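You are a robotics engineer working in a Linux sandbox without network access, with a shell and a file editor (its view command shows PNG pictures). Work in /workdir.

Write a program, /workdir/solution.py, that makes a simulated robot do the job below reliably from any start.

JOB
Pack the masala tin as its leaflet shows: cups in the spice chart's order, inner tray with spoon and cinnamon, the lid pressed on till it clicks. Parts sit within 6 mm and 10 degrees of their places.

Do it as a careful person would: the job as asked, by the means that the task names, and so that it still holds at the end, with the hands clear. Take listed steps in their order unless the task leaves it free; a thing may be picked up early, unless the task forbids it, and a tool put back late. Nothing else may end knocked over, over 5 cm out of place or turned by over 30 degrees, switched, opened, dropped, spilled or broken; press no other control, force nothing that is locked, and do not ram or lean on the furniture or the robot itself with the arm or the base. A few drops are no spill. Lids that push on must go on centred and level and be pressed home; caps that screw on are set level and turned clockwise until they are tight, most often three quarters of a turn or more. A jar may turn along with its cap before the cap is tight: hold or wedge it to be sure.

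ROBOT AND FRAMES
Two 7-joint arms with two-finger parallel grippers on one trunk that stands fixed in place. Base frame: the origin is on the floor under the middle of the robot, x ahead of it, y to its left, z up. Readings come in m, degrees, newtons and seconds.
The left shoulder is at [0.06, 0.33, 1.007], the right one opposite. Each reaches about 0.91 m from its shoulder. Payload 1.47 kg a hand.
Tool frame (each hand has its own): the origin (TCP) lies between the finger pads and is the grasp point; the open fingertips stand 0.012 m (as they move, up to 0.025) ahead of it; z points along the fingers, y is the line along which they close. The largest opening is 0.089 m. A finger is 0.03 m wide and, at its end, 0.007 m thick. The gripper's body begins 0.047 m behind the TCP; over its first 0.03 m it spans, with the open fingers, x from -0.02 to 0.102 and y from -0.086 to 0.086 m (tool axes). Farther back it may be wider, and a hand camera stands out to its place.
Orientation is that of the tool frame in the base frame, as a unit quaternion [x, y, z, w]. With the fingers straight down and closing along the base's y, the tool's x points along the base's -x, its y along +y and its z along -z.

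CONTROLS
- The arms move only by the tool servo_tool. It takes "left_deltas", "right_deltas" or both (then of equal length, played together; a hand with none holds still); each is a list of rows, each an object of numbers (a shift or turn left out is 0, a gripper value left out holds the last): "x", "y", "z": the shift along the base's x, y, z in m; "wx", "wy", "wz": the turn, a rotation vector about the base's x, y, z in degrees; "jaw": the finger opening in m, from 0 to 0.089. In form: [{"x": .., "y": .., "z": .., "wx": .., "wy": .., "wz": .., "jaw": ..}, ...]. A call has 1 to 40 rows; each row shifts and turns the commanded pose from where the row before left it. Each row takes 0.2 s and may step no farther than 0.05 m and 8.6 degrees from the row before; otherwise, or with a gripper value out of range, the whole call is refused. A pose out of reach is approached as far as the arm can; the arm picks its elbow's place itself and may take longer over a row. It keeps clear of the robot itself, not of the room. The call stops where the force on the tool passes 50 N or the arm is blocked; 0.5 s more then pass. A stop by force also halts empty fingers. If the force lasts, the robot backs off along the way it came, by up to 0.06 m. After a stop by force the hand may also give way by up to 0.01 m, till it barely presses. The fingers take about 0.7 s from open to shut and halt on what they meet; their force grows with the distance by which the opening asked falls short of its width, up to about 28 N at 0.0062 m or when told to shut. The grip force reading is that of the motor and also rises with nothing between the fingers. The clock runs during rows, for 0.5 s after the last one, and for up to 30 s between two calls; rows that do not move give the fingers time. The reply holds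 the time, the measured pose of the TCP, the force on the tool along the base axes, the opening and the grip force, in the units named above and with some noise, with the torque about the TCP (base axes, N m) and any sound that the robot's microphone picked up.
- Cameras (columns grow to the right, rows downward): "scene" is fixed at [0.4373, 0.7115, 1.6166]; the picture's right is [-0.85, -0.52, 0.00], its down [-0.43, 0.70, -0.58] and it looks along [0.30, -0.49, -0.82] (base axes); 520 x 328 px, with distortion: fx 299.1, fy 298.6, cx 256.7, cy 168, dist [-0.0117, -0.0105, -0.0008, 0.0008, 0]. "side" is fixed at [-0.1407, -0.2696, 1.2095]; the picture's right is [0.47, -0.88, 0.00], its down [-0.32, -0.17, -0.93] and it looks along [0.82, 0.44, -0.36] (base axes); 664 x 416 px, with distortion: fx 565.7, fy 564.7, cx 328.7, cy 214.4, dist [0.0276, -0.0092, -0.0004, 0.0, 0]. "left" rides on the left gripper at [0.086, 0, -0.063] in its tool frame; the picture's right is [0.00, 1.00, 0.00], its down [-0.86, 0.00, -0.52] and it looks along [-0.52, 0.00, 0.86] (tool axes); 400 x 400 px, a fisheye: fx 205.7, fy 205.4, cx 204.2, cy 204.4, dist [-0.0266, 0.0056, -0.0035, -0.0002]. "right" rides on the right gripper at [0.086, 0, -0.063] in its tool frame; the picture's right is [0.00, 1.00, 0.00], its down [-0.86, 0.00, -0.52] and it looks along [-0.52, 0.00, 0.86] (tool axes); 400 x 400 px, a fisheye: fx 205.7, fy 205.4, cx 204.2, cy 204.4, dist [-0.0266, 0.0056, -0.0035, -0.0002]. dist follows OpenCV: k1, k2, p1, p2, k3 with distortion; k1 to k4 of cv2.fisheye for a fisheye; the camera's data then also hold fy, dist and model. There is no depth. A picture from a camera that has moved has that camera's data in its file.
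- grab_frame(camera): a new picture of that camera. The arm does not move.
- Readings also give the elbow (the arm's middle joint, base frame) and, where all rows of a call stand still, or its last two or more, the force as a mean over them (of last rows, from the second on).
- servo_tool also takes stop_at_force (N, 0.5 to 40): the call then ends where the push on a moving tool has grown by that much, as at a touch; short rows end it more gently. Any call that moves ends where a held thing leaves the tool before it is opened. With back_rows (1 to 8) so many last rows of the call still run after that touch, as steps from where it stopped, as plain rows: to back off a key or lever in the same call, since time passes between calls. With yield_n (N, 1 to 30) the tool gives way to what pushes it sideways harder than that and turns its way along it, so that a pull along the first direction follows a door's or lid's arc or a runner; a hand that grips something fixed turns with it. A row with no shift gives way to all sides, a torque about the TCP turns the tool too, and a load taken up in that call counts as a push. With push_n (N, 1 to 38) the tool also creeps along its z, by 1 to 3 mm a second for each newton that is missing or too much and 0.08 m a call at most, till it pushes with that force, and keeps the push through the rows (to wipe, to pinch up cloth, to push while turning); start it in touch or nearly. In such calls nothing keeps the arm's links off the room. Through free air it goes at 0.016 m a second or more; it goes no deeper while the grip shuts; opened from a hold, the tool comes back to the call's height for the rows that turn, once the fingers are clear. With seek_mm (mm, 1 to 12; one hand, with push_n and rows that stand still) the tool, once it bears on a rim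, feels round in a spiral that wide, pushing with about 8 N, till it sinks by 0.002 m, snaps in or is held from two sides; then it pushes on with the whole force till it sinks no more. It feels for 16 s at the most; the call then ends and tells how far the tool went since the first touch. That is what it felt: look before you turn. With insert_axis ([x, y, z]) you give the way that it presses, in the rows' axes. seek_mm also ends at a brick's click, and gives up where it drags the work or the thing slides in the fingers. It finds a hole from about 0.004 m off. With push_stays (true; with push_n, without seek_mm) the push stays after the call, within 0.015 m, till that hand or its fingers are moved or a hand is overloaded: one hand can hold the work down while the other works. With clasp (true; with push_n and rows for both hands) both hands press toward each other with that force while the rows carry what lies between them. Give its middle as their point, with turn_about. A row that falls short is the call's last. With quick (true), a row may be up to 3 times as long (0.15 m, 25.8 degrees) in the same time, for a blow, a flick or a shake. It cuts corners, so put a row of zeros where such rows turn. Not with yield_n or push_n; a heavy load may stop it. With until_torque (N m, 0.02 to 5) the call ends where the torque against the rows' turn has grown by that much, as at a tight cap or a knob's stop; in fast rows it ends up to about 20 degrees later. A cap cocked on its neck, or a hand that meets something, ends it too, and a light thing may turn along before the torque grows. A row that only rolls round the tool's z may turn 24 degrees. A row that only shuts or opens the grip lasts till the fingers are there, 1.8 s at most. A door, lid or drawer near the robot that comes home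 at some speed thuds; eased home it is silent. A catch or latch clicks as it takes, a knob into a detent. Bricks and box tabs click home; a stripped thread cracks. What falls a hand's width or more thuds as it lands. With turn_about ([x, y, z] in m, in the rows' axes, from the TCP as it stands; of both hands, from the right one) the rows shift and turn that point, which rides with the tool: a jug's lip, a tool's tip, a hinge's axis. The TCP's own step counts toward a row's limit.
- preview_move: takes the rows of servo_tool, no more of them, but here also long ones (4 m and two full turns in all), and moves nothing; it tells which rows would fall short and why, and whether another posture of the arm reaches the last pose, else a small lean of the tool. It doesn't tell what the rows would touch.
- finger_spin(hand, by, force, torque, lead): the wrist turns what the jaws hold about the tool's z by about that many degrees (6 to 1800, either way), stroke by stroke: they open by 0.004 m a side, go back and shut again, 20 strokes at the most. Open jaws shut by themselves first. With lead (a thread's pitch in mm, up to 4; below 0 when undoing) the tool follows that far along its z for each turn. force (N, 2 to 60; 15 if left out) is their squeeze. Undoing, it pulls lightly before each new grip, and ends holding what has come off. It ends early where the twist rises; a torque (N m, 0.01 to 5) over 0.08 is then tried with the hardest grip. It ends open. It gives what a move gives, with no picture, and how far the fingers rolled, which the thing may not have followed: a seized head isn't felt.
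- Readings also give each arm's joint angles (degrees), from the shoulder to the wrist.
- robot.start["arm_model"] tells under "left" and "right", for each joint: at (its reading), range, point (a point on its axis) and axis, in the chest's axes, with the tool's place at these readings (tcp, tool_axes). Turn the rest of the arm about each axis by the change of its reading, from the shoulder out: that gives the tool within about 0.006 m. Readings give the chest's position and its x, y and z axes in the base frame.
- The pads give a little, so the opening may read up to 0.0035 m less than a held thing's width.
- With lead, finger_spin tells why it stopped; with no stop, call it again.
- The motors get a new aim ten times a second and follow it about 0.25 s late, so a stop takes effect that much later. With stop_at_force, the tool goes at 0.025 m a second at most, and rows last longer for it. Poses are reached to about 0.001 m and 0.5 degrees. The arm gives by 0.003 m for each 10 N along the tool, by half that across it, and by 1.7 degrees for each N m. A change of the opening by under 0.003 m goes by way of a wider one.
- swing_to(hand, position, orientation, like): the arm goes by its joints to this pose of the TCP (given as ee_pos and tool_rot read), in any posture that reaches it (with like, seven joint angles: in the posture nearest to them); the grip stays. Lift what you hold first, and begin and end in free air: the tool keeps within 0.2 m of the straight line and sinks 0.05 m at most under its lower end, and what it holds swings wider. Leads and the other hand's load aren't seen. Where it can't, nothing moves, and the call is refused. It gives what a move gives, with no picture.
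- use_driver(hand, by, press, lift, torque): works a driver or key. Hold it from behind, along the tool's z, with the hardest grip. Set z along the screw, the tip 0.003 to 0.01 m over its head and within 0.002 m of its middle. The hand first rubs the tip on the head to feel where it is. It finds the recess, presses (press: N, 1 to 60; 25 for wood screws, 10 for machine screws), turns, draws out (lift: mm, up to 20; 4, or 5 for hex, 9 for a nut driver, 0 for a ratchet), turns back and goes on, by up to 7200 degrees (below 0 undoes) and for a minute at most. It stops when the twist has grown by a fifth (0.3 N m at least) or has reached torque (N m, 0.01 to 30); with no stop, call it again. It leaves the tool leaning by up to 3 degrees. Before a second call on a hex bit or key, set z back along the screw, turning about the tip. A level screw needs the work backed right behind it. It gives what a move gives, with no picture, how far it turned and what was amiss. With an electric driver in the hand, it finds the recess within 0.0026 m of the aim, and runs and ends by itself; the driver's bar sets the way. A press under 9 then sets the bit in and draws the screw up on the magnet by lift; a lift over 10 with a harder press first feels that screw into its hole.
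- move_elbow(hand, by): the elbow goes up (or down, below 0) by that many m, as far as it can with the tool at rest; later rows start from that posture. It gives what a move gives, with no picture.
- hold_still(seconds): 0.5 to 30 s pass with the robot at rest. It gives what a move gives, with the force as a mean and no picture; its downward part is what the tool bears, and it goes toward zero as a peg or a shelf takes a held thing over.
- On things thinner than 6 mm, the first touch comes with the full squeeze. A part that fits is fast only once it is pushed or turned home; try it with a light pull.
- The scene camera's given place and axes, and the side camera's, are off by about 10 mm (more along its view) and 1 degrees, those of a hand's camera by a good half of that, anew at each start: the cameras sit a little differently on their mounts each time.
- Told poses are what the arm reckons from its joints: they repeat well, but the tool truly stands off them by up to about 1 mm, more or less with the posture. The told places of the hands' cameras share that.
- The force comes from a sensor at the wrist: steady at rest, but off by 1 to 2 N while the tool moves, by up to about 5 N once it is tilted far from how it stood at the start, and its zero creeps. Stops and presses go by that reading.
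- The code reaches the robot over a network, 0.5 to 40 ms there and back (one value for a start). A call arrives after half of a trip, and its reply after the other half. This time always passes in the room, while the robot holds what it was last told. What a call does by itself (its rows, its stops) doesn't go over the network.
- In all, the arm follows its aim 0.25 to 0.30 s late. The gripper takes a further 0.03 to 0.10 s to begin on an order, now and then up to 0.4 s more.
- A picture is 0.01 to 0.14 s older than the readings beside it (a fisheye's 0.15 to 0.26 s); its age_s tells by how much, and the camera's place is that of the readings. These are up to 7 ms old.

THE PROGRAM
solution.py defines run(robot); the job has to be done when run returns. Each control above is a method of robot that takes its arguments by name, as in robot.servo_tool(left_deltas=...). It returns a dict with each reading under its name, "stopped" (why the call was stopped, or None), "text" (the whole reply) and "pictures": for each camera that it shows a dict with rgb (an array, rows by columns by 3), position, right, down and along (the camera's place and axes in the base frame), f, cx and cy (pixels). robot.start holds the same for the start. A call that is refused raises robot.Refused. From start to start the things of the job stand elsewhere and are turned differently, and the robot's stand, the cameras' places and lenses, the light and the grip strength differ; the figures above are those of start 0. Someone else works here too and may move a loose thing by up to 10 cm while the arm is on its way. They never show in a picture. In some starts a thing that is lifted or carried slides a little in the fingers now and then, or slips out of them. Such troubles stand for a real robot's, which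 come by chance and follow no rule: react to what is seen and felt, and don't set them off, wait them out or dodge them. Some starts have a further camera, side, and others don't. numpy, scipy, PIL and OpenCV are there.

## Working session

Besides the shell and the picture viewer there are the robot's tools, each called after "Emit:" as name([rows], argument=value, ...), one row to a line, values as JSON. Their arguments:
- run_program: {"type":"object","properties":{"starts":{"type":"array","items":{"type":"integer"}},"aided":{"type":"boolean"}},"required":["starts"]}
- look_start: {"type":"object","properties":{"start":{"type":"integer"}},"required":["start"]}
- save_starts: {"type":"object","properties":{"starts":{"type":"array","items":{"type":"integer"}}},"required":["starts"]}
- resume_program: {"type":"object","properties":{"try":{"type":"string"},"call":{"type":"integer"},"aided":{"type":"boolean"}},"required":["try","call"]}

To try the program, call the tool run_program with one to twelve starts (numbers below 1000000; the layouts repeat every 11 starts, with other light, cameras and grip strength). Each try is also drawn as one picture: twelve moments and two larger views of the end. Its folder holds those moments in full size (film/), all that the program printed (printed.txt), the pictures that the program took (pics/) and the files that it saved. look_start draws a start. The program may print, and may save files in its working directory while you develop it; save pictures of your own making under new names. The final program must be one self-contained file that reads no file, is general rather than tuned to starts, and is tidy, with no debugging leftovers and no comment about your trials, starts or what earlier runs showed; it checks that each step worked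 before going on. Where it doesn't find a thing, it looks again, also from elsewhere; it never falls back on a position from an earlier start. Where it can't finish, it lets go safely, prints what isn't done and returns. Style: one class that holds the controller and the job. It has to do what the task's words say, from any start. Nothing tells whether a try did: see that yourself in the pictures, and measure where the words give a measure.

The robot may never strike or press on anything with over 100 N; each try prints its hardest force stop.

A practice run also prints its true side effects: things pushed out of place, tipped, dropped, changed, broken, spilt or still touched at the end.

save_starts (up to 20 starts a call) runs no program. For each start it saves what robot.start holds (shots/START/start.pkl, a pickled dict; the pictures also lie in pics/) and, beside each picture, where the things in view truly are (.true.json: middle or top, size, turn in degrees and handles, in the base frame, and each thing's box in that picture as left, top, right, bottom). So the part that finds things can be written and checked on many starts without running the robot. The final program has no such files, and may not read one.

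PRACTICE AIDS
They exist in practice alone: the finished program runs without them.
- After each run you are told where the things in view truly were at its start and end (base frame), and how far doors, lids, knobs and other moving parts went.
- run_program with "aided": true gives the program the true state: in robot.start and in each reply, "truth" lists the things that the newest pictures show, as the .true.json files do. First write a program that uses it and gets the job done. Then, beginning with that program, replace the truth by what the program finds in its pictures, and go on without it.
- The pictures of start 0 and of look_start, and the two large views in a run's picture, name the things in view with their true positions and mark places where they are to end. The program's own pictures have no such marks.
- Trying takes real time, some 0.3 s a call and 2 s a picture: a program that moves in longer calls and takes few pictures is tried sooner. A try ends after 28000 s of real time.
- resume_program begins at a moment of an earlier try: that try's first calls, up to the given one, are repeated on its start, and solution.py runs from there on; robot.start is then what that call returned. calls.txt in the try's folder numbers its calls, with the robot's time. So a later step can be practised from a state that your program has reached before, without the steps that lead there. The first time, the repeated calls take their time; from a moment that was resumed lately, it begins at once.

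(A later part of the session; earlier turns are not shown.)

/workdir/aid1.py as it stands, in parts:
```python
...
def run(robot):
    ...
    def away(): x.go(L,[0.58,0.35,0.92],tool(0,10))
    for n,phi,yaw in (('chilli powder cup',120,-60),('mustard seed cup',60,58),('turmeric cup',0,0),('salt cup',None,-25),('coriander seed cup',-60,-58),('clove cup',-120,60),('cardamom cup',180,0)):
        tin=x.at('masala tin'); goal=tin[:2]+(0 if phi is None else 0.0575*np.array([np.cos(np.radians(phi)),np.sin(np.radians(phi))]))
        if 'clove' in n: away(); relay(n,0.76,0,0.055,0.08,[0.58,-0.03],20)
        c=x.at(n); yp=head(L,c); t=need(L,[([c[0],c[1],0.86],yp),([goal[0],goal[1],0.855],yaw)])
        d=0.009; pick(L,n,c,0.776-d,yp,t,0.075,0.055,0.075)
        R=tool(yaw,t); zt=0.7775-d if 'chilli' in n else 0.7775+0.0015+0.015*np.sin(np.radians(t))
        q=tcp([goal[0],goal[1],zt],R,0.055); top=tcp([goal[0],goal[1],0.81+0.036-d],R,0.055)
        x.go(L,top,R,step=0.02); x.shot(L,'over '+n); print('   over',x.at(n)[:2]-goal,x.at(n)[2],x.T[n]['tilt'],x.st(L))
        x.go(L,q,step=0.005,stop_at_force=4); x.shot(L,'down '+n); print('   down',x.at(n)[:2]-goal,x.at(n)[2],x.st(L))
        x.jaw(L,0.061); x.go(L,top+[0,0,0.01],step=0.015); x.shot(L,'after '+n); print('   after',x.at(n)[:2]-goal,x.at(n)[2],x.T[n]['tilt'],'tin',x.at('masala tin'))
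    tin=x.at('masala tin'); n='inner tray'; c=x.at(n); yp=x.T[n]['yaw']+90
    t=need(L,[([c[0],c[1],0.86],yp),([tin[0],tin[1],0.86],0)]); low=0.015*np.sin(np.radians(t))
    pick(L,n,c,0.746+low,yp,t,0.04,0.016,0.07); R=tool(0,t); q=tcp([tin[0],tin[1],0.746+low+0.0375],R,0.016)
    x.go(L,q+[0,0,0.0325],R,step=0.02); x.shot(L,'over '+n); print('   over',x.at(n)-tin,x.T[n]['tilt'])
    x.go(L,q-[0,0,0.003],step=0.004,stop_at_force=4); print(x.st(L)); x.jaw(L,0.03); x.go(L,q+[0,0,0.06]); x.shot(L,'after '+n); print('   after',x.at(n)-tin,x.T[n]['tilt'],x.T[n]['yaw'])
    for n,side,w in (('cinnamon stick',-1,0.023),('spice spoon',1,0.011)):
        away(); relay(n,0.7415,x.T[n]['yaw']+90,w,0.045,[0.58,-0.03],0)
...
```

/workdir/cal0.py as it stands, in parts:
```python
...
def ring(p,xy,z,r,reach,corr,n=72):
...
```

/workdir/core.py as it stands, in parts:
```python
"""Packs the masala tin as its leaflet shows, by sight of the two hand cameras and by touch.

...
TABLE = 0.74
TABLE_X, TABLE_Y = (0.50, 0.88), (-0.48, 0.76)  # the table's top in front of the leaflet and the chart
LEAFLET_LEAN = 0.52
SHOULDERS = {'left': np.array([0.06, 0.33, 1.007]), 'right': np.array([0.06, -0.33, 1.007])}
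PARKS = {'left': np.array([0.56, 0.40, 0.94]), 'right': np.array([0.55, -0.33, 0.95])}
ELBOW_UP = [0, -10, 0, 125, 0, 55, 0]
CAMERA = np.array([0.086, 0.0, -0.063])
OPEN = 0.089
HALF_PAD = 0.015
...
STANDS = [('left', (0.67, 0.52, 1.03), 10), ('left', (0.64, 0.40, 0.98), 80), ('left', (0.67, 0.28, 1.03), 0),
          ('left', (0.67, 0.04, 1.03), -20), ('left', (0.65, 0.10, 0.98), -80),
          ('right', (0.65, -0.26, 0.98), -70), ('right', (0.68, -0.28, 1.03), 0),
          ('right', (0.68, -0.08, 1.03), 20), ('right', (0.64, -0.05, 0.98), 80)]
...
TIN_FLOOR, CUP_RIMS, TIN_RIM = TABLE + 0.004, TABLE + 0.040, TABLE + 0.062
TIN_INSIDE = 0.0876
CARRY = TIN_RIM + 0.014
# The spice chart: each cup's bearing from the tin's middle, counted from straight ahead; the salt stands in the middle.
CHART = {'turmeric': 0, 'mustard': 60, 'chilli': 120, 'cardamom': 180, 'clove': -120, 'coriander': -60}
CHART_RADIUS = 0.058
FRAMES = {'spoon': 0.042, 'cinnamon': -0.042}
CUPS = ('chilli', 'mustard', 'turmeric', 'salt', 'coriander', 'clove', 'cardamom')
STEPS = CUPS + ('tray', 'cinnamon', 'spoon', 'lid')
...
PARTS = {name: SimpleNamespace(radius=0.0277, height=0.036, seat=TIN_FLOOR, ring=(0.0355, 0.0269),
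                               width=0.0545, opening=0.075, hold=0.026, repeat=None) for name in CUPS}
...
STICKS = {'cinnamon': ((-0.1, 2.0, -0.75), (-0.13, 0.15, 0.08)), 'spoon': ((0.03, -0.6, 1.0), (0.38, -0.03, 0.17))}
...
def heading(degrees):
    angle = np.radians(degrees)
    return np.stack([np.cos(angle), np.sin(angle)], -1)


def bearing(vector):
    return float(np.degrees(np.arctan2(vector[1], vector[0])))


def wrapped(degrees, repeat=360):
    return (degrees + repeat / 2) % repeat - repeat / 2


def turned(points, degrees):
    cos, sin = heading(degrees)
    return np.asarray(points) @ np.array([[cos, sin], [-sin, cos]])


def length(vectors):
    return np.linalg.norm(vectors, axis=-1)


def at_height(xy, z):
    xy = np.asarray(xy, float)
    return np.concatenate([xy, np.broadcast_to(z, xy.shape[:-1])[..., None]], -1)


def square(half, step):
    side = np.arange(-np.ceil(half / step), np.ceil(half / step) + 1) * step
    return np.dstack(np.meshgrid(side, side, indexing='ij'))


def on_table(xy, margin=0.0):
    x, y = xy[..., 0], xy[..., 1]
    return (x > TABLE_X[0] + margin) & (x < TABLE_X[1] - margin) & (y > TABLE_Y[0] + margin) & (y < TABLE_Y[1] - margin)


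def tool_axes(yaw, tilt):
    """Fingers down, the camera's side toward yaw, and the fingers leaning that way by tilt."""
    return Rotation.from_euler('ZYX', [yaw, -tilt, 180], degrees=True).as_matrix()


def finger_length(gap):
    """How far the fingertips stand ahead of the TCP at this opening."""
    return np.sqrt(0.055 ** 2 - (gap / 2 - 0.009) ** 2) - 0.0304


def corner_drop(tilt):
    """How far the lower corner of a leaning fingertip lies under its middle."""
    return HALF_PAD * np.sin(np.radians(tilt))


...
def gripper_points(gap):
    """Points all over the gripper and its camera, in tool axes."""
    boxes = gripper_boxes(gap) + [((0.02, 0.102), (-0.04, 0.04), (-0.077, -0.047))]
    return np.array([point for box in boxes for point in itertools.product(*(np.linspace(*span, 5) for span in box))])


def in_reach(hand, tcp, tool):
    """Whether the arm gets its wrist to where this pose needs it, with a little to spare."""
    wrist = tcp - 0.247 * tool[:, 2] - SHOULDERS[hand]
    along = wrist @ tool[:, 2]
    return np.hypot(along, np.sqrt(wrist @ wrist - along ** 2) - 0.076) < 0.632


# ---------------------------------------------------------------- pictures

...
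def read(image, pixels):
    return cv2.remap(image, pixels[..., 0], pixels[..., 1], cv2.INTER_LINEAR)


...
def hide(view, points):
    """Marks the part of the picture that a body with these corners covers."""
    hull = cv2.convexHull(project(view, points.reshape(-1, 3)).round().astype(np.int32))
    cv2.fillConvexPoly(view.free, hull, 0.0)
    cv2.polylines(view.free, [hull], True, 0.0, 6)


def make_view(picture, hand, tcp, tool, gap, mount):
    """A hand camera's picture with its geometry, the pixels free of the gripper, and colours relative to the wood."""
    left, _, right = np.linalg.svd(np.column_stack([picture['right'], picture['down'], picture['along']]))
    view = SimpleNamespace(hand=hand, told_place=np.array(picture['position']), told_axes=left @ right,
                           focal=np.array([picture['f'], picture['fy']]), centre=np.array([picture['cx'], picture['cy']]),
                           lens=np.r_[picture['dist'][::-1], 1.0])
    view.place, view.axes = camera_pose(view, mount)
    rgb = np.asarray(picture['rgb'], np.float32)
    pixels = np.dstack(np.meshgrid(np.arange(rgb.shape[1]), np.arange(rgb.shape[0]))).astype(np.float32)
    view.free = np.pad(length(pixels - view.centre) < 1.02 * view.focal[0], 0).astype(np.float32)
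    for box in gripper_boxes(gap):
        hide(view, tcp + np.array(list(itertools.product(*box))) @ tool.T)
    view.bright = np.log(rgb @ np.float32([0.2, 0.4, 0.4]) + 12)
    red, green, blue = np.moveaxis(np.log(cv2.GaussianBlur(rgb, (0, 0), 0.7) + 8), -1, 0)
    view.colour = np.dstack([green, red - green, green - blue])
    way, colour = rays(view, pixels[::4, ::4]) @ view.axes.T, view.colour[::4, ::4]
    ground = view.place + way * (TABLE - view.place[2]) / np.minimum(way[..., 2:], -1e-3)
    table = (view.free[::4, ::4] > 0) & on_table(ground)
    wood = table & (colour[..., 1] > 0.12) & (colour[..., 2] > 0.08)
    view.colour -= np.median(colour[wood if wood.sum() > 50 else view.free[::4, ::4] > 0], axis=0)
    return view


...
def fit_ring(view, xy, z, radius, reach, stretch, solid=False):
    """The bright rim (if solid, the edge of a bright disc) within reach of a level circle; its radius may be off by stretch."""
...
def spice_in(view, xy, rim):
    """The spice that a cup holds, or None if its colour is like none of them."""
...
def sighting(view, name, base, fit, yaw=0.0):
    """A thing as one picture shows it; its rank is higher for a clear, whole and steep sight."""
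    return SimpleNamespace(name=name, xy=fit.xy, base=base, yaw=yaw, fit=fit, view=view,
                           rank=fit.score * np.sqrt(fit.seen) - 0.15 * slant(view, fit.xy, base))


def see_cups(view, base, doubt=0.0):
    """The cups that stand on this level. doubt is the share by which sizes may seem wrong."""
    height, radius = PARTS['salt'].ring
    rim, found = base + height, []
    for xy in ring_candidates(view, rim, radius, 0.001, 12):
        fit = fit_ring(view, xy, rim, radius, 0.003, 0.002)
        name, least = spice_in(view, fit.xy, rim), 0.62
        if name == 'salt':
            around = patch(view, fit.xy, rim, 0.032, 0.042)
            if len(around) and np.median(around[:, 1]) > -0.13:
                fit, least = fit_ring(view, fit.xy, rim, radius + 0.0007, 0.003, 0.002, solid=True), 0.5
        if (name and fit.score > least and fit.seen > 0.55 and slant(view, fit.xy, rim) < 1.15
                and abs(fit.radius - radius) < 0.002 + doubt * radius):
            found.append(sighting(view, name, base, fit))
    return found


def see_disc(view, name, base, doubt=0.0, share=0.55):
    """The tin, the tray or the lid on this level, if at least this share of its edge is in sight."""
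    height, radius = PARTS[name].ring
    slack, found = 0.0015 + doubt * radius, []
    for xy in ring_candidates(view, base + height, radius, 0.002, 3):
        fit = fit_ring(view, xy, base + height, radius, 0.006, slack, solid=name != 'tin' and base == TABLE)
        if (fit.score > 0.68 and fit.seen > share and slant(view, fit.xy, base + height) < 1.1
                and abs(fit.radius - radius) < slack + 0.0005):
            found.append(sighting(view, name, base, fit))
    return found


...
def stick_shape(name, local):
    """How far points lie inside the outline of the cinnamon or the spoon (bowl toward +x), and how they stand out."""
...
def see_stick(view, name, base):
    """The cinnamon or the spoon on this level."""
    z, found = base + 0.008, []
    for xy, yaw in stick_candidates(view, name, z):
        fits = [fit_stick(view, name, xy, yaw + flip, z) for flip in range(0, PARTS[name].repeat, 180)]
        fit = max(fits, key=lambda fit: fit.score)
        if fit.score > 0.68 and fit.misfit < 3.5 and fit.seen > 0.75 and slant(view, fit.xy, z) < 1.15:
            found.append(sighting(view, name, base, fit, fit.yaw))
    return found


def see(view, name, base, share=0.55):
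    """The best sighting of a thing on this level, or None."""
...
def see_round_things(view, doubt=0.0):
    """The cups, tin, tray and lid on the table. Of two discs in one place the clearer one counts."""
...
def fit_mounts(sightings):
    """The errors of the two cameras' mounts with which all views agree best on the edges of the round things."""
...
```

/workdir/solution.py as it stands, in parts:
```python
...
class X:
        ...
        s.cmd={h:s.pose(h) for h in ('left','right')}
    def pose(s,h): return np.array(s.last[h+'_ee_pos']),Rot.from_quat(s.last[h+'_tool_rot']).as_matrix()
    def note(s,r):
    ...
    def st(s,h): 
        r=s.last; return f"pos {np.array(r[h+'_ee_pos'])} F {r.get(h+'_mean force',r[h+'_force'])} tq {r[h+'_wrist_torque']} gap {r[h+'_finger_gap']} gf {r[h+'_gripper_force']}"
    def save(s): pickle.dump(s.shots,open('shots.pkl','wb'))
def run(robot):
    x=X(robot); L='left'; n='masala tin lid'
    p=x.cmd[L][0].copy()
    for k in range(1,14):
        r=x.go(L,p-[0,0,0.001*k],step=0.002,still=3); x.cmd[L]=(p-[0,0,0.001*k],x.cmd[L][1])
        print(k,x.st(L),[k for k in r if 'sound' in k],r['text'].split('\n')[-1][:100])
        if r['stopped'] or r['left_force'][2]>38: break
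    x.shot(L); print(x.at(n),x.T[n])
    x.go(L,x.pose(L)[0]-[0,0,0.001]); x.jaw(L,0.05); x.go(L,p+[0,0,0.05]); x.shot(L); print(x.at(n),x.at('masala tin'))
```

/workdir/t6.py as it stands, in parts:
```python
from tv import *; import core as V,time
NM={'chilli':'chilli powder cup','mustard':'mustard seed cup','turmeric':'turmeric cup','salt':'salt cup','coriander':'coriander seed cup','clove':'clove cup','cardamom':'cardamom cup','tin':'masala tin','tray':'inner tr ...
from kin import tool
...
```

```bash
cd /workdir && python3 - <<'E'
s=open('core.py').read()
s=s.replace("fit.score > 0.68 and fit.misfit","fit.score > 0.74 and fit.misfit")
s=s.replace("solid=name != 'tin' and base == TABLE)","solid=name == 'lid' or (name, base) == ('tray', TABLE))")
s=s.replace("name, least = spice_in(view, fit.xy, rim), 0.62","name, least = spice_in(view, fit.xy, rim), 0.45 if base == TIN_FLOOR else 0.65")
s=s.replace("if name == 'salt':\n            around","if name == 'salt' and base == TABLE:\n            around").replace("solid=True), 0.5\n","solid=True), 0.55\n")
s=s.replace("np.pad(length(pixels - view.centre) < 1.02 * view.focal[0], 0).astype","(length(pixels - view.centre) < 1.02 * view.focal[0]).astype")
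s=s.replace("return SimpleNamespace(name=name, xy=fit.xy, base=base, yaw=yaw, fit=fit, view=view,","return SimpleNamespace(name=name, xy=fit.xy, base=base, yaw=yaw, lost=False, fit=fit, view=view,")
open('core.py','w').write(s)
E
cat > job.py <<'E'


# ---------------------------------------------------------------- the controller and the job

class TinPacker:
    """A step that goes wrong raises InterruptedError and is taken up anew; RuntimeError ends the job."""

    def __init__(self, robot):
        self.robot = robot
        self.reply = robot.start
        self.mounts = {hand: np.zeros(6) for hand in SHOULDERS}
        self.things = {}
        self.held = None
        self.hand = 'left'
        self.clicked = False
        self.tries = dict.fromkeys(STEPS, 0)

    # ------------------------------------------------------------ moving the working hand

    def pose(self):
        return np.array(self.reply[self.hand + '_ee_pos']), Rotation.from_quat(self.reply[self.hand + '_tool_rot']).as_matrix()

    def gap(self):
        return self.reply[self.hand + '_finger_gap']

    def play(self, rows, **options):
        """Runs rows, listens for the lid's click and notices when what the hand holds is gone."""
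        self.reply = self.robot.servo_tool(**{self.hand + '_deltas': rows}, **options)
        heard = ' '.join(line for line in self.reply['text'].splitlines() if 'heard' in line)
        if not self.held:
            return
        name = self.held.name
        self.clicked |= name == 'lid' and ('snap' in heard or 'click' in heard)
        if self.gap() < PARTS[name].width - 0.005 or 'left the tool' in (self.reply['stopped'] or ''):
            self.things[name].xy, self.things[name].lost = self.foot()[:2], True
            self.held = None
            self.set_jaw(PARTS[name].opening)
            raise InterruptedError(f'the {name} slipped out of the fingers')

    def set_jaw(self, opening):
        self.play([{'jaw': float(opening)}, {}, {}])

    def move(self, tcp, tool, step=0.03, jaw=None, touch=None):
        """Goes straight to a pose, or with touch until it meets that force. Tells how far it is from there."""
        options = {'stop_at_force': touch} if touch else {}
        for _ in range(3):
            place, axes = self.pose()
            turn = Rotation.from_matrix(tool @ axes.T).as_rotvec(degrees=True)
            count = int(np.ceil(max(length(tcp - place) / step, length(turn) / 7, 1)))
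            row = dict(zip(('x', 'y', 'z', 'wx', 'wy', 'wz'), (np.r_[tcp - place, turn] / count).tolist()))
            if jaw is not None:
                row['jaw'] = jaw
            self.play([row] * min(count, 38) + [{}, {}], **options)
            short = length(tcp - self.pose()[0])
            if short < 0.0012 or self.reply['stopped']:
                break
        return short

    def go(self, tcp, tool, jaw=None):
        """A move through free air."""
        if self.move(tcp, tool, 0.02 if self.held else 0.035, jaw) > 0.006:
            raise InterruptedError(f'the {self.hand} arm fell short ({self.reply["stopped"]})')

    def rise(self):
        """Straight up until the fingers and what they hold are above everything on the table."""
        tcp, tool = self.pose()
        lowest = self.foot()[2] if self.held else tcp[2] + finger_length(self.gap()) * tool[2, 2] - HALF_PAD * abs(tool[2, 0])
        if lowest < CARRY - 0.003:
            self.move(tcp + [0, 0, CARRY - lowest], tool, 0.012 if self.held else 0.02)

    def park(self):
        self.rise()
        self.go(PARKS[self.hand], tool_axes(0, 10), OPEN)

    def use(self, hand):
        """Makes this the working hand, with the other one out of its way."""
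        if hand != self.hand:
            self.park()
            self.hand = hand
        self.rise()

    # ------------------------------------------------------------ looking

    def view_of(self, shot):
        return make_view(*shot, self.mounts[shot[1]])

    def shoot(self):
        return (self.robot.grab_frame(camera=self.hand)['pictures'][self.hand], self.hand, *self.pose(), self.gap())

    def look(self):
        """A view from where the hand is. What the hand holds is measured and then masked."""
        view = self.view_of(self.shoot())
        if self.held:
            part = PARTS[self.held.name]
            if self.held.name not in STICKS:
                self.measure_hold(view)
            outline = self.foot()[:2] + (part.radius + 0.002) * heading(np.arange(0, 360, 15))
            top = part.height if self.held.name in STICKS else part.ring[0]
            hide(view, np.array([at_height(outline, self.foot()[2] + z) for z in (0.0, top)]))
        return view

    def aim(self, hand, camera, yaw):
        """Brings a hand's camera to this place, or as near as the arm reaches."""
        self.use(hand)
        tilts = [self.held.tilt] if self.held else range(12, 32, 2)
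        for back, tilt in itertools.product(np.arange(0, 0.3, 0.01), tilts):
            tool = tool_axes(yaw, tilt)
            tcp = camera - tool @ CAMERA - at_height(back * heading(self.ahead(hand, camera)), 0.0)
            if self.held:
                tcp[2] = CARRY - (tool @ self.held.offset)[2]
            if in_reach(hand, tcp, tool):
                return self.go(tcp, tool, None if self.held else OPEN)
        raise InterruptedError('no place to look from is in reach')

    @staticmethod
    def ahead(hand, point):
        return bearing(point[:2] - SHOULDERS[hand][:2])

    def survey(self):
        """Looks over the table with both hands, finds how their cameras truly sit, and notes where things are."""
        for hand in SHOULDERS:
            self.reply = self.robot.swing_to(hand=hand, position=(PARKS[hand] + [-0.03, 0, 0.05]).tolist(), like=ELBOW_UP,
                                             orientation=Rotation.from_matrix(tool_axes(0, 10)).as_quat().tolist())
        shots = []
        for hand, camera, yaw in STANDS:
            self.aim(hand, np.array(camera), yaw)
            shots.append(self.shoot())
        for doubt in (0.05, 0.01):
            sightings = [seen for shot in shots for seen in see_round_things(self.view_of(shot), doubt)]
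            if len(sightings) < 8:
                raise RuntimeError('too little is seen on the table')
            self.mounts = fit_mounts(sightings)
        views = [self.view_of(shot) for shot in shots]
        sightings = [seen for view in views for seen in see_round_things(view)]
        sightings += [seen for view in views for name in STICKS for seen in see_stick(view, name, TABLE)]
        self.things = {seen.name: seen for seen in sorted(sightings, key=lambda seen: seen.rank)}

    def in_tin(self, xy):
        return 'tin' in self.things and length(xy - self.things['tin'].xy) < TIN_INSIDE

    def spot(self, view, name):
        """Looks for a thing on each level that it can lie on, and notes its place. Tells whether it is there."""
        levels = {TABLE, PARTS[name].seat} | ({CUP_RIMS} if name in CUPS else set())
        found = [see(view, name, base) for base in levels]
        found = [seen for seen in found if seen and (name == 'tin' or self.in_tin(seen.xy) == (seen.base != TABLE))]
        if found:
            self.things[name] = max(found, key=lambda seen: seen.rank)
        return bool(found)

    def note_others(self, view):
        """Keeps up with round things that have been moved about on the table."""
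        for seen in see_round_things(view):
            known = self.things.get(seen.name)
            if seen.rank > 0.7 and seen.name != 'tin' and not self.in_tin(seen.xy):
                if not known or (known.base == TABLE and length(seen.xy - known.xy) > 0.01):
                    self.things[seen.name] = seen

    def search(self, name):
        """Looks for a thing from above where it last was, then from all over the table at two heights."""
        stands = [(hand, np.array(camera) - [0, 0, lower], yaw) for lower in (0.0, 0.05) for hand, camera, yaw in STANDS]
        if name in self.things:
            last = self.things[name].xy
            hand = 'left' if last[1] > -0.05 else 'right'
            stands.sort(key=lambda stand: length(stand[1][:2] - last))
            stands.insert(0, (hand, at_height(np.maximum(last, (0.62, -0.3)), 0.98), self.ahead(hand, last)))
        for stand in stands:
            self.aim(*stand)
            view = self.look()
            self.note_others(view)
            if self.spot(view, name):
                return
        raise RuntimeError(f'the {name} is nowhere to be seen')

    def move_tin_to(self, xy):
        """Notes the tin's new place, and that of all that is in it."""
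        shift = xy - self.things['tin'].xy
        for name, thing in self.things.items():
            if name == 'tin' or thing.base != TABLE:
                thing.xy = thing.xy + shift
        return length(shift)

    def inspect(self):
        """Looks into the tin from above, and notes where it stands and how its top layer lies."""
        tin = self.things['tin']
        for shift in ((0, 0), (0, 0), (-0.07, 0.07), (-0.07, -0.07), (0, 0)):
            self.aim('left', at_height(tin.xy + shift, 0.97), self.ahead('left', tin.xy))
            view = self.look()
            seen = see(view, 'tin', TABLE, share=0.3)
            if seen and self.move_tin_to(seen.xy) < 0.02:
                break
        else:
            tin.lost = True
            raise InterruptedError('the tin is not where it was')
        inside = [name for name, thing in self.things.items() if thing.base != TABLE and not (self.held and self.held.name == name)]
        if 'tray' in inside:
            found = [see(view, name, PARTS[name].seat) for name in inside if name not in CUPS]
        else:
            found = sorted(see_cups(view, TIN_FLOOR), key=lambda cup: cup.rank)
        self.things.update({seen.name: seen for seen in found if seen and seen.name in inside and self.in_tin(seen.xy)})

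    # ------------------------------------------------------------ where the parts belong

    def pattern_turn(self):
        """How far the cups stand turned as a whole; that is nothing unless the tin has been turned with them."""
        turns = [wrapped(bearing(self.things[name].xy - self.things['tin'].xy) - CHART[name])
                 for name in CHART if name in self.things and self.things[name].base == TIN_FLOOR and self.tries[name] < 0]
        return float(np.median(turns)) if turns and abs(np.median(turns)) > 5 else 0.0

    def goal(self, name):
        """The place and turn that a part is to have."""
        middle, turn = self.things['tin'].xy, self.pattern_turn()
        if name in CHART:
            return middle + CHART_RADIUS * heading(CHART[name] + turn), turn
        tray = self.things.get('tray')
        if name in FRAMES and tray and tray.base == CUP_RIMS:
            turn += wrapped(tray.yaw - turn, 180)
            return tray.xy + turned([0.0, FRAMES[name]], turn), turn
        return middle, turn

    def is_packed(self, name):
        thing, part = self.things.get(name), PARTS[name]
        if not thing or thing.lost or thing.base != part.seat or (name == 'lid' and not self.clicked):
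            return False
        xy, yaw = self.goal(name)
        near, square_on = (0.004, 6) if self.tries[name] < 4 else (0.006, 10)
        return length(thing.xy - xy) < near and (not part.repeat or abs(wrapped(thing.yaw - yaw, part.repeat)) < square_on)

    def neighbours(self, name):
        return [thing.xy for other, thing in self.things.items() if other in CUPS and other != name and thing.base == TIN_FLOOR]

    def roomiest(self, name):
        """The point near a cup's place that leaves it most room from the wall and from the cups already in."""
        offsets = square(0.003, 0.00025).reshape(-1, 2)
        places, radius = self.goal(name)[0] + offsets, PARTS[name].radius
        room = np.min([TIN_INSIDE - radius - length(places - self.things['tin'].xy)]
                      + [length(places - other) - 2 * radius for other in self.neighbours(name)], axis=0)
        return places[np.argmax(np.minimum(room, 0.002) - 0.3 * length(offsets))]

    # ------------------------------------------------------------ planning grips

    def clearance(self, name, base, tcp, tool, gap):
        """The least distance between the gripper, come down to this pose, and the things round a part on this level."""
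        points, room = tcp + gripper_points(gap) @ tool.T, 1.0
        for other, thing in self.things.items():
            top = thing.base + PARTS[other].height
            if other == name or top <= base or (other == 'tray' and base > CUP_RIMS):
                continue
            offsets = points[:, :2] - thing.xy
            if other in STICKS:
                beside = -stick_shape(other, turned(offsets, -thing.yaw))[0]
            elif other == 'tin' and base != TABLE:
                beside = TIN_INSIDE - length(offsets)
            else:
                beside = length(offsets) - PARTS[other].radius
            room = min(room, np.maximum(beside, points[:, 2] - top).min())
        return room

    @staticmethod
    def can_work(hand, tcp, tool, lift):
        """Whether the hand reaches this pose and one so far above it, clear of the wall, the leaflet and the parked hand."""
        if not (in_reach(hand, tcp, tool) and in_reach(hand, tcp + [0, 0, lift], tool)):
            return False
        x, y, z = (tcp + gripper_points(OPEN) @ tool.T).T
        beside = tcp[1] > -0.17 if hand == 'left' else tcp[1] < 0.17
        return beside and y.min() > TABLE_Y[0] and np.all(x < TABLE_X[1] + LEAFLET_LEAN * (z - TABLE))

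    @staticmethod
    def make_hold(name, twist, tilt):
        """A way to hold a part: the tool's yaw against the part's, its tilt, and the part's foot in tool axes."""
        part = PARTS[name]
        tip = [-0.005 * (name == 'spoon') * np.cos(np.radians(twist)), 0, part.hold + (name not in CUPS) * corner_drop(tilt)]
        return SimpleNamespace(name=name, twist=twist, tilt=tilt,
                               offset=[0, 0, finger_length(part.width)] - tip @ tool_axes(0, tilt))

    @staticmethod
    def pose_for(hold, xy, base, yaw):
        """The tool's pose, at this yaw, that has the held part's foot at this place."""
        tool = tool_axes(yaw, hold.tilt)
        return at_height(xy, base) - tool @ hold.offset, tool

    def foot(self):
        tcp, tool = self.pose()
        return tcp + tool @ self.held.offset

    def packing_yaw(self, hold):
        """The tool's yaw with which a part held this way can go to its place, or None."""
        part, (xy, turn) = PARTS[hold.name], self.goal(hold.name)
        ahead = self.ahead('left', xy)
        if hold.name in CHART:
            outward = wrapped(CHART[hold.name] + turn - ahead, 180) + ahead
            yaws = [outward + np.clip(ahead - outward, -lean, lean) for lean in (0, 3, 6)]
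        elif part.repeat:
            yaws = [wrapped(turn + hold.twist - ahead, part.repeat) + ahead]
        else:
            yaws = [ahead]
        for yaw in yaws:
            if abs(yaw) < 110 and self.can_work('left', *self.pose_for(hold, xy, part.seat, yaw), CARRY - part.seat):
                return yaw
        return None

    def plan_grip(self, hand, name, packing):
        """The cost, yaw and hold of the most upright and roomy grip on a part, or None; if packing, one that can put it in."""
        thing, part = self.things[name], PARTS[name]
        ahead, plans = self.ahead(hand, thing.xy), []
        if part.repeat:
            yaws = thing.yaw + np.arange(0, 360, 90 if name == 'tray' else 180)
        else:
            yaws = ahead + np.arange(-90, 91, 15)
        for yaw in wrapped(yaws)[np.abs(wrapped(yaws)) < 110]:
            for tilt in range(0, 31 if packing else 47, 2):
                hold = self.make_hold(name, wrapped(yaw - thing.yaw), tilt)
                tcp, tool = self.pose_for(hold, thing.xy, thing.base, yaw)
                if self.can_work(hand, tcp, tool, CARRY - thing.base) and not (packing and self.packing_yaw(hold) is None):
                    room = self.clearance(name, thing.base, tcp, tool, part.opening)
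                    plans.append(SimpleNamespace(hand=hand, yaw=yaw, hold=hold, room=room,
                                                 cost=tilt + 0.05 * abs(yaw - ahead) + 3000 * max(0.006 - room, 0)))
                    break
        return min(plans, key=lambda plan: plan.cost, default=None)

    # ------------------------------------------------------------ handling

    def pick(self, plan):
        """Looks at a part once more from just above it, grips it and lifts it."""
        name, hold = plan.hold.name, plan.hold
        part, before = PARTS[name], self.things[name]
        self.use(plan.hand)
        self.go(*self.pose_for(hold, before.xy, CARRY - part.hold + 0.004, plan.yaw), part.opening)
        view = self.look()
        self.note_others(view)
        if not self.spot(view, name):
            self.things[name].lost = True
            raise InterruptedError(f'the {name} is not where it was')
        thing = self.things[name]
        turn = wrapped(thing.yaw - before.yaw, part.repeat or 360)
        if length(thing.xy - before.xy) > 0.008 or abs(turn) > 5 or thing.base != before.base:
            raise InterruptedError(f'the {name} lies otherwise than planned for')
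        tcp, tool = self.pose_for(hold, thing.xy, thing.base, plan.yaw + turn)
        self.go(at_height(tcp[:2], self.pose()[0][2] - 0.004), tool)
        if self.move(tcp, tool, 0.005, touch=5) > 0.004:
            raise InterruptedError(f'the fingers met something on the way to the {name}')
        self.set_jaw(0.0)
        if abs(self.gap() - part.width) > 0.004:
            self.set_jaw(part.opening)
            raise InterruptedError(f'the fingers missed the {name}')
        self.held = hold
        self.rise()

    def measure_hold(self, view):
        """Finds the edge of a held round part, and from its place and size how it sits in the fingers."""
        name, foot = self.held.name, self.foot()
        height, radius = PARTS[name].ring
        fit = fit_ring(view, foot[:2], foot[2] + height, radius, 0.008, 0.08 * radius, solid=name not in CUPS)
        self.held.fit = fit

    def release(self, base, yaw):
        """Opens the fingers just enough to let the part go, and draws them up."""
        name = self.held.name
        thing = self.things[name]
        thing.xy, thing.base, thing.yaw = self.foot()[:2], base, yaw - self.held.twist
        self.held = None
        self.set_jaw(PARTS[name].width + 0.007)
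        self.rise()

    def put_down(self):
        """Sets the held part on a free spot that suits the left hand, turned as nearly as may be like its place in the tin."""
        hold, part = self.held, PARTS[self.held.name]
        self.rise()
        spots = (square(0.3, 0.02) + (0.6, 0.1)).reshape(-1, 2)
        spots = spots[on_table(spots, part.radius + 0.015) & (spots[:, 1] > -0.12)]
        room = np.min([length(spots - thing.xy) - PARTS[name].radius for name, thing in self.things.items() if name != hold.name], axis=0)
        cost = (10 * np.maximum(max(part.radius, 0.05) + 0.02 - (room), 0) + 0.3 * length(spots - self.foot()[:2])
                + 2 * np.maximum(length(spots - SHOULDERS['left'][:2]) - 0.62, 0))
        wanted = wrapped(hold.twist, part.repeat) if part.repeat else None
        for xy in spots[np.argsort(cost)][room[np.argsort(cost)] > part.radius + 0.008]:
            yaw = self.ahead(self.hand, xy) if wanted is None else np.clip(wanted, -90, 90)
            if self.can_work(self.hand, *self.pose_for(hold, xy, TABLE, yaw), CARRY - TABLE):
                self.go(*self.pose_for(hold, xy, CARRY, yaw))
                self.move(*self.pose_for(hold, xy, TABLE - 0.002, yaw), 0.004, touch=4)
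                if self.foot()[2] < TABLE + 0.01:
                    return self.release(TABLE, yaw)
                self.rise()
        raise RuntimeError(f'there is no room to put the {hold.name} down')

    def relay(self, name):
        """Moves a part that the left hand cannot pack from where it lies."""
        plans = [plan for plan in (self.plan_grip(hand, name, packing=False) for hand in SHOULDERS) if plan]
        if not plans:
            raise RuntimeError(f'neither hand can grip the {name}')
        self.pick(min(plans, key=lambda plan: plan.cost))
        self.put_down()

    def lower_cup(self, yaw):
        """Lowers a cup between the others, until it stands or the fingers are just above their rims."""
        hold, name = self.held, self.held.name
        xy = self.roomiest(name)
        inward = xy + 0.1 * (self.things['tin'].xy - xy)
        self.go(*self.pose_for(hold, inward, CARRY, yaw))
        if self.move(*self.pose_for(hold, inward, CUP_RIMS + 0.006, yaw), 0.005, touch=4) > 0.003:
            return False
        self.look()
        self.move(*self.pose_for(hold, xy, CUP_RIMS + 0.005, yaw), 0.003)
        tcp, tool = self.pose_for(hold, xy, TIN_FLOOR, yaw)
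        if self.clearance(name, TIN_FLOOR, tcp, tool, PARTS[name].width + 0.007) < 0.001 and self.neighbours(name):
            tcp[2] = CUP_RIMS + 0.0015 + corner_drop(hold.tilt) - finger_length(self.gap()) * tool[2, 2]
        return self.move(tcp, tool, 0.003, touch=4) < 0.008

    def lower_flat(self, yaw):
        """Lowers the tray, the cinnamon, the spoon or the lid until it rests."""
        hold, seat = self.held, PARTS[self.held.name].seat
        xy = self.goal(hold.name)[0]
        self.go(*self.pose_for(hold, xy, CARRY, yaw))
        self.move(*self.pose_for(hold, xy, seat - 0.003, yaw), 0.002, touch=4)
        return self.foot()[2] < seat + 0.006

    def press_lid(self):
        tcp, tool = self.pose()
        self.move(tcp - [0, 0, 0.025], tool, 0.001, touch=24)
        return self.clicked

    def put_in(self):
        """Carries the held part to the tin and sets it in its place; where it meets something, looks again."""
        name = self.held.name
        for _ in range(3):
            self.inspect()
            yaw = self.packing_yaw(self.held)
            if yaw is None:
                raise InterruptedError(f'the place of the {name} is out of reach')
            down = self.lower_cup(yaw) if name in CUPS else self.lower_flat(yaw)
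            if down and (name != 'lid' or self.press_lid()):
                return self.release(PARTS[name].seat, yaw)
        raise InterruptedError(f'the {name} does not go in')

    def check(self, name):
        """Looks at how a part has come to lie in the tin."""
        self.things[name].lost = True
        if name == 'lid':
            middle = self.things['tin'].xy
            self.aim('left', at_height(middle, 0.99), self.ahead('left', middle))
            self.spot(self.look(), name)
        else:
            self.inspect()

    # ------------------------------------------------------------ the job

    def advance(self, name):
        """Does the next thing that brings a part nearer to its place."""
        if self.held:
            return self.put_down()
        for wanted in ('tin', name):
            if wanted not in self.things or self.things[wanted].lost:
                return self.search(wanted)
        plan = self.plan_grip('left', name, packing=True)
        if not plan:
            return self.relay(name)
        self.pick(plan)
        self.tries[name] += 1
        self.put_in()
        self.check(name)

    def undone(self):
        return [name for name in STEPS if 'tin' not in self.things or not self.is_packed(name)]

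    def pack(self):
        self.survey()
        moves = dict.fromkeys(STEPS, 0)
        while self.undone():
            name = self.undone()[0]
            moves[name] += 1
            if moves[name] > 16:
                raise RuntimeError(f'the {name} cannot be brought to its place')
            try:
                self.advance(name)
            except InterruptedError as mishap:
                print(f'Taking it up anew: {mishap}.')

    def withdraw(self):
        """Sets down what is still held and takes the hand away."""
        for step in (self.put_down, self.park)[not self.held:]:
            try:
                step()
            except (InterruptedError, RuntimeError, self.robot.Refused) as trouble:
                print(f'While withdrawing: {trouble}.')

    def work(self):
        try:
            self.pack()
            print('The tin is packed and its lid has clicked.')
        except (InterruptedError, RuntimeError, self.robot.Refused) as trouble:
            print(f'Stopped: {trouble}. Not in place: {", ".join(self.undone())}.')
        self.withdraw()


def run(robot):
    TinPacker(robot).work()
E
cat > dbg.py <<'E'


# ---- development recorder
import pickle, time, traceback
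np.set_printoptions(precision=1, suppress=True, linewidth=200)
NM={'chilli':'chilli powder cup','mustard':'mustard seed cup','turmeric':'turmeric cup','salt':'salt cup','coriander':'coriander seed cup','clove':'clove cup','cardamom':'cardamom cup','tin':'masala tin','tray':'inner tray','lid':'masala tin lid','spoon':'spice spoon','cinnamon':'cinnamon stick'}
class Rec(TinPacker):
    def __init__(s, robot):
        super().__init__(robot); s.T = {}; s.shots = []; s.lines = []; s.calls = 0; s.truth(robot.start)
    def log(s, *a): s.lines.append(f"[{s.calls} t{s.reply['t']:.0f}] " + ' '.join(map(str, a)))
    def truth(s, r):
        tr = r.get('truth') or []
        if isinstance(tr, dict): tr = tr.get('things', [])
        for t in tr:
            for n in NM:
                if NM[n] == t['name']:
                    o = s.T.get(n)
                    if o and not (s.held and s.held.name == n) and length(np.subtract(o['centre'], t['centre'])[:2]) > 0.004: s.log('  ~moved', n, o['centre'], '->', t['centre'], 'yaw', o['yaw'], t['yaw'], 'tilt', t['tilt'])
                    s.T[n] = t
    def play(s, rows, **o):
        s.calls += 1
        try: super().play(rows, **o)
        finally:
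            r = s.reply; h = [l for l in r['text'].splitlines() if 'heard' in l]
            if r['stopped'] or h: s.log('  stop', str(r['stopped'])[:70], h, r[s.hand + '_ee_pos'], r[s.hand + '_force'], 'gap', s.gap())
    def shoot(s):
        s.calls += 1
        r = s.robot.grab_frame(camera=s.hand); s.truth(r)
        shot = (r['pictures'][s.hand], s.hand, *s.pose(), s.gap())
        s.shots.append(dict(shot=shot, T=dict(s.T), held=s.held and (s.held.name, s.foot(), s.held.tilt), mount=s.mounts[s.hand], where=[f.name for f in traceback.extract_stack()[-7:-1]], call=s.calls))
        return shot
    def measure_hold(s, view):
        foot = s.foot(); n = s.held.name; super().measure_hold(view); f = s.held.fit; h, R = PARTS[n].ring
        c = view.place + R / f.radius * (at_height(f.xy, foot[2] + h) - view.place) - [0, 0, h]
        t = s.T.get(n); rel = lambda p: np.r_[turned((p - foot)[:2], -bearing(s.pose()[1][:, 0])), (p - foot)[2]] * 1e3
        s.log('  hold', n, '#%d' % (len(s.shots) - 1), 's%.2f' % f.score, 'flat', rel(at_height(f.xy, foot[2]))[:2], '3d', rel(c), *(('true', rel(np.array(t['centre']) - [0, 0, PARTS[n].height / 2]), t['tilt']) if t else ()), 'gap', s.gap())
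    def pick(s, plan):
        s.log('PICK', plan.hold.name, plan.hand, 'yaw %.0f tilt %d room %.0f' % (plan.yaw, plan.hold.tilt, plan.room * 1e3), s.things[plan.hold.name].xy.round(3).tolist()); super().pick(plan)
    def search(s, n): s.log('SEARCH', n); super().search(n)
    def put_down(s): s.log('PUTDOWN'); super().put_down()
    def advance(s, n):
        try: super().advance(n)
        except InterruptedError as e: s.log('!!', e); raise
    def check(s, n):
        super().check(n); g, y = s.goal(n); t = s.T.get(n); tin = s.things['tin'].xy
        s.log('CHECK', n, '#%d' % (len(s.shots) - 1), 'lost' * s.things[n].lost, 's%.2f' % s.things[n].fit.score, (s.things[n].xy - g) * 1e3, 'yaw %.0f' % s.things[n].yaw, *(('true', (np.subtract(t['centre'], s.T['tin']['centre'])[:2] - (g - tin)) * 1e3, t['centre'][2], t['tilt'], t['yaw'] + 90, 'tinerr', (tin - s.T['tin']['centre'][:2]) * 1e3) if t else ()))
    def survey(s):
        super().survey(); s.calls += 2
        s.log('SURVEY', {h: (m * ([1e3] * 3 + [57.3] * 3)).round(1).tolist() for h, m in s.mounts.items()}, 'missing', [n for n in NM if n not in s.things], [(n, ((t.xy - s.T[n]['centre'][:2]) * 1e3).round(0).tolist()) for n, t in s.things.items() if n in s.T and length(t.xy - s.T[n]['centre'][:2]) > 0.003])
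def run(robot):
    p = Rec(robot)
    try: p.work()
    finally:
        p.log('END cpu %.0f' % time.process_time()); open('log.txt', 'w').write('\n'.join(p.lines) + '\n'); pickle.dump(p.shots, open('shots.pkl', 'wb'))
E
cat core.py job.py dbg.py > solution.py; python3 -c "import solution"
```

```text
(no output)
```

Emit:
run_program(starts=[2], aided=true)

```text
start 2: the program ran to its end; ended at 446 s after 244 calls; force stops 0; side effects: none; picture: runs/008_start2/film.png
truly, at the start (base frame, m): masala tin middle [0.754, 0.168, 0.771], turned -89.0 degrees; salt cup middle [0.65, -0.11, 0.758], turned -111.0 degrees; turmeric cup middle [0.581, 0.428, 0.758], turned -73.0 degrees; mustard seed cup middle [0.55, 0.339, 0.758], turned -79.0 degrees; chilli powder cup middle [0.598, 0.06, 0.758], turned -59.0 degrees; cardamom cup middle [0.602, 0.552, 0.758], turned -114.0 degrees; clove cup middle [0.565, -0.202, 0.758], turned -98.0 degrees; coriander seed cup middle [0.693, 0.519, 0.758], turned -80.0 degrees; inner tray middle [0.743, 0.362, 0.749], turned -90.0 degrees; spice spoon middle [0.655, -0.221, 0.745], turned -120.0 degrees; cinnamon stick middle [0.629, -0.303, 0.746], turned -83.0 degrees; masala tin lid middle [0.802, -0.074, 0.759], turned -86.0 degrees
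truly, at the end (base frame, m): masala tin middle [0.753, 0.168, 0.771], turned -89.0 degrees; salt cup middle [0.754, 0.169, 0.762], turned -82.0 degrees; turmeric cup middle [0.811, 0.17, 0.762], turned -82.0 degrees; mustard seed cup middle [0.782, 0.218, 0.762], turned -23.0 degrees; chilli powder cup middle [0.721, 0.217, 0.762], turned -91.0 degrees; cardamom cup middle [0.695, 0.166, 0.762], turned -142.0 degrees; clove cup middle [0.723, 0.118, 0.762], turned 18.0 degrees; coriander seed cup middle [0.782, 0.116, 0.762], turned -165.0 degrees; inner tray middle [0.752, 0.169, 0.789], turned -89.0 degrees; spice spoon middle [0.655, -0.221, 0.745], turned -120.0 degrees; cinnamon stick middle [0.629, -0.303, 0.746], turned -83.0 degrees; masala tin lid middle [0.802, -0.074, 0.759], turned -86.0 degrees
Taking it up anew: the coriander slipped out of the fingers.
Taking it up anew: the coriander lies otherwise than planned for.
Taking it up anew: the coriander lies otherwise than planned for.
Taking it up anew: the clove lies otherwise than planned for.
Stopped: the tray is nowhere to be seen. Not in place: tray, cinnamon, spoon, lid.
```

```bash
cd /workdir && cut -c1-220 runs/008_start2/log.txt
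```

```text
[22 t37] SURVEY {'left': [3.0, 2.8, -2.0, -0.0, 0.8, -0.3], 'right': [5.5, -4.0, -3.2, -0.6, -0.3, -0.0]} missing [] []
[22 t37] PICK chilli left yaw -27 tilt 0 room 25 [0.598, 0.061]
[31 t75]   hold chilli #10 s0.89 flat [0.  0.3] 3d [0.4 0.3 0.4] true [ 1. -0. -0.] 1 gap 0.0536
[34 t80]   hold chilli #11 s0.78 flat [ 0.3 -0.2] 3d [ 0.5 -0.2  0.2] true [ 0.9  0.4 -0.4] 0 gap 0.0536
[41 t92]   ~moved chilli [0.727, 0.212, 0.803] -> [0.723, 0.216, 0.762] yaw -93.0 -93.0 tilt 0
[41 t92] CHECK chilli #12  s0.92 [ 0.2 -3.9] yaw 0 true [-2.  -2.2] 0.762 0 -3.0 tinerr [-1.3 -0.1]
[41 t92] PICK mustard left yaw 1 tilt 16 room 19 [0.551, 0.339]
[52 t110]   hold mustard #14 s0.99 flat [-0.7 -0.1] 3d [-1.8 -0.  -1.8] true [-1.1  0.2 -0.4] 0 gap 0.0549
[55 t116]   hold mustard #15 s0.87 flat [-0.1 -0. ] 3d [-0.9 -0.  -1.3] true [ 0.4  0.2 -0.4] 0 gap 0.0549
[61 t126]   ~moved mustard [0.78, 0.214, 0.804] -> [0.782, 0.219, 0.762] yaw -26.0 -23.0 tilt 0
[61 t126] CHECK mustard #16  s0.97 [-0.8 -0.5] yaw 0 true [-1.   0.8] 0.762 0 67.0 tinerr [-1.   0.2]
[61 t126] PICK turmeric left yaw 11 tilt 16 room 40 [0.581, 0.428]
[70 t143]   hold turmeric #18 s0.82 flat [-0.1  0.3] 3d [-0.3  0.3 -0.4] true [ 0.8  0.  -1. ] 0 gap 0.0555
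[73 t148]   hold turmeric #19 s0.73 flat [0.3 0.4] 3d [-0.4  0.4 -1.3] true [ 0.4  0.8 -1.4] 0 gap 0.0555
[81 t159]   ~moved turmeric [0.806, 0.169, 0.802] -> [0.811, 0.17, 0.762] yaw -84.0 -82.0 tilt 0
[81 t159] CHECK turmeric #20  s0.77 [-1.3  1.1] yaw 0 true [-1.  2.] 0.762 0 8.0 tinerr [-1.5 -1.4]
[81 t159] PICK salt left yaw -37 tilt 8 room 20 [0.65, -0.11]
[89 t176]   hold salt #22 s0.54 flat [1.9 0. ] 3d [-3.4  0.2 -6.9] true [0.4 0.8 0.5] 0 gap 0.0533
[92 t181]   hold salt #23 s0.71 flat [-0.9  0.4] 3d [0.3 0.4 1.5] true [0.3 0.1 0.6] 0 gap 0.0533
[98 t189] CHECK salt #24  s0.77 [-0.5  0.7] yaw 0 true [0. 1.] 0.762 0 7.0 tinerr [-1.5 -0.2]
[98 t189] PICK coriander left yaw 17 tilt 16 room 26 [0.693, 0.518]
[105 t204] !! the coriander slipped out of the fingers
[105 t204] SEARCH coriander
[107 t205] PICK coriander left yaw 17 tilt 16 room 26 [0.692, 0.519]
[109 t208]   ~moved coriander [0.692, 0.519, 0.758] -> [0.746, 0.484, 0.758] yaw -85.0 -85.0 tilt 0
[109 t208] !! the coriander lies otherwise than planned for
[109 t208] PICK coriander left yaw 13 tilt 16 room 8 [0.736, 0.489]
[111 t211] !! the coriander lies otherwise than planned for
[111 t211] PICK coriander left yaw 13 tilt 16 room 8 [0.746, 0.482]
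[119 t227]   hold coriander #30 s0.86 flat [ 0.1 -0. ] 3d [-0.  -0.  -0.1] true [ 0.5  0.5 -0.3] 0 gap 0.0552
[122 t232]   hold coriander #31 s0.78 flat [ 0.3 -1.6] 3d [ 0.9 -1.6  0.9] true [ 0.1  0.3 -0.7] 1 gap 0.0542
[128 t242]   ~moved coriander [0.779, 0.123, 0.803] -> [0.783, 0.116, 0.762] yaw -162.0 -165.0 tilt 0
[128 t242] CHECK coriander #32  s0.85 [-1.1 -0.9] yaw 0 true [ 0.  -1.8] 0.762 0 -75.0 tinerr [-1.1  0. ]
[128 t242] PICK clove right yaw 14 tilt 0 room 39 [0.564, -0.203]
[135 t256] PUTDOWN
[137 t264]   stop stopped in row 22 (right hand): the force on the tool changed by as mu [] [0.5608, -0.0402, 0.7875] [0.1, 0.6, 0.0] gap 0.0539
[139 t267] PICK clove left yaw -36 tilt 0 room 56 [0.561, -0.04]
[143 t274]   ~moved clove [0.565, -0.202, 0.758] -> [0.561, -0.04, 0.758] yaw -98.0 -82.0 tilt 0
[143 t274] !! the clove lies otherwise than planned for
[143 t274] PICK clove left yaw -36 tilt 0 room 56 [0.561, -0.04]
[152 t291]   hold clove #36 s0.94 flat [0.2 0.2] 3d [-0.8  0.2 -0.9] true [ 1.4  0.7 -0.4] 1 gap 0.0552
[155 t297]   hold clove #37 s0.90 flat [0.9 0.3] 3d [-0.1  0.4 -0.9] true [ 1.3  0.8 -0.8] 0 gap 0.0552
[157 t302]   stop stopped in row 13 (left hand): the force on the tool changed by as muc [] [0.7231, 0.1175, 0.8037] [0.2, 0.0, 0.6] gap 0.0552
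[161 t308]   ~moved clove [0.726, 0.124, 0.803] -> [0.724, 0.118, 0.762] yaw 15.0 17.0 tilt 0
[161 t308] CHECK clove #38  s0.97 [-0.8  0.5] yaw 0 true [-1.   0.2] 0.762 0 107.0 tinerr [-1.2  0.3]
[161 t308] PICK cardamom left yaw 22 tilt 0 room 70 [0.602, 0.551]
[169 t326]   hold cardamom #40 s0.87 flat [-0.5  0.3] 3d [-1.   0.3 -0.4] true [ 0.8  0.2 -0.7] 0 gap 0.0549
[172 t330]   hold cardamom #41 s0.88 flat [-0.2  0.2] 3d [-0.4  0.2 -0.2] true [ 0.1  0.7 -0.4] 0 gap 0.0549
[178 t339]   ~moved cardamom [0.7, 0.169, 0.803] -> [0.695, 0.166, 0.762] yaw -136.0 -142.0 tilt 0
[178 t339] CHECK cardamom #42  s0.90 [-0.4 -2.1] yaw 0 true [ 0. -2.] 0.762 0 -52.0 tinerr [-0.5  0.1]
[178 t339] PICK tray left yaw 0 tilt 2 room 43 [0.743, 0.362]
[189 t358]   hold tray #44 s0.97 flat [-0.2 -0.1] 3d [ 0.5 -0.1  0.8] true [ 0.9 -0.2  0.4] 0 gap 0.0177
[193 t368]   stop stopped in row 3 (left hand): the force on the tool changed by as much [] [0.7502, 0.1683, 0.8107] [0.1, 0.1, 1.2] gap 0.0177
[197 t372]   ~moved tray [0.673, 0.186, 0.826] -> [0.752, 0.169, 0.789] yaw -102.0 -89.0 tilt 0
[197 t372] CHECK tray #45 lost s0.93 [-0.1  0.3] yaw -0 true [-1.  1.] 0.789 0 1.0 tinerr [-0.8  0.2]
[197 t372] SEARCH tray
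[244 t446] END cpu 61
```

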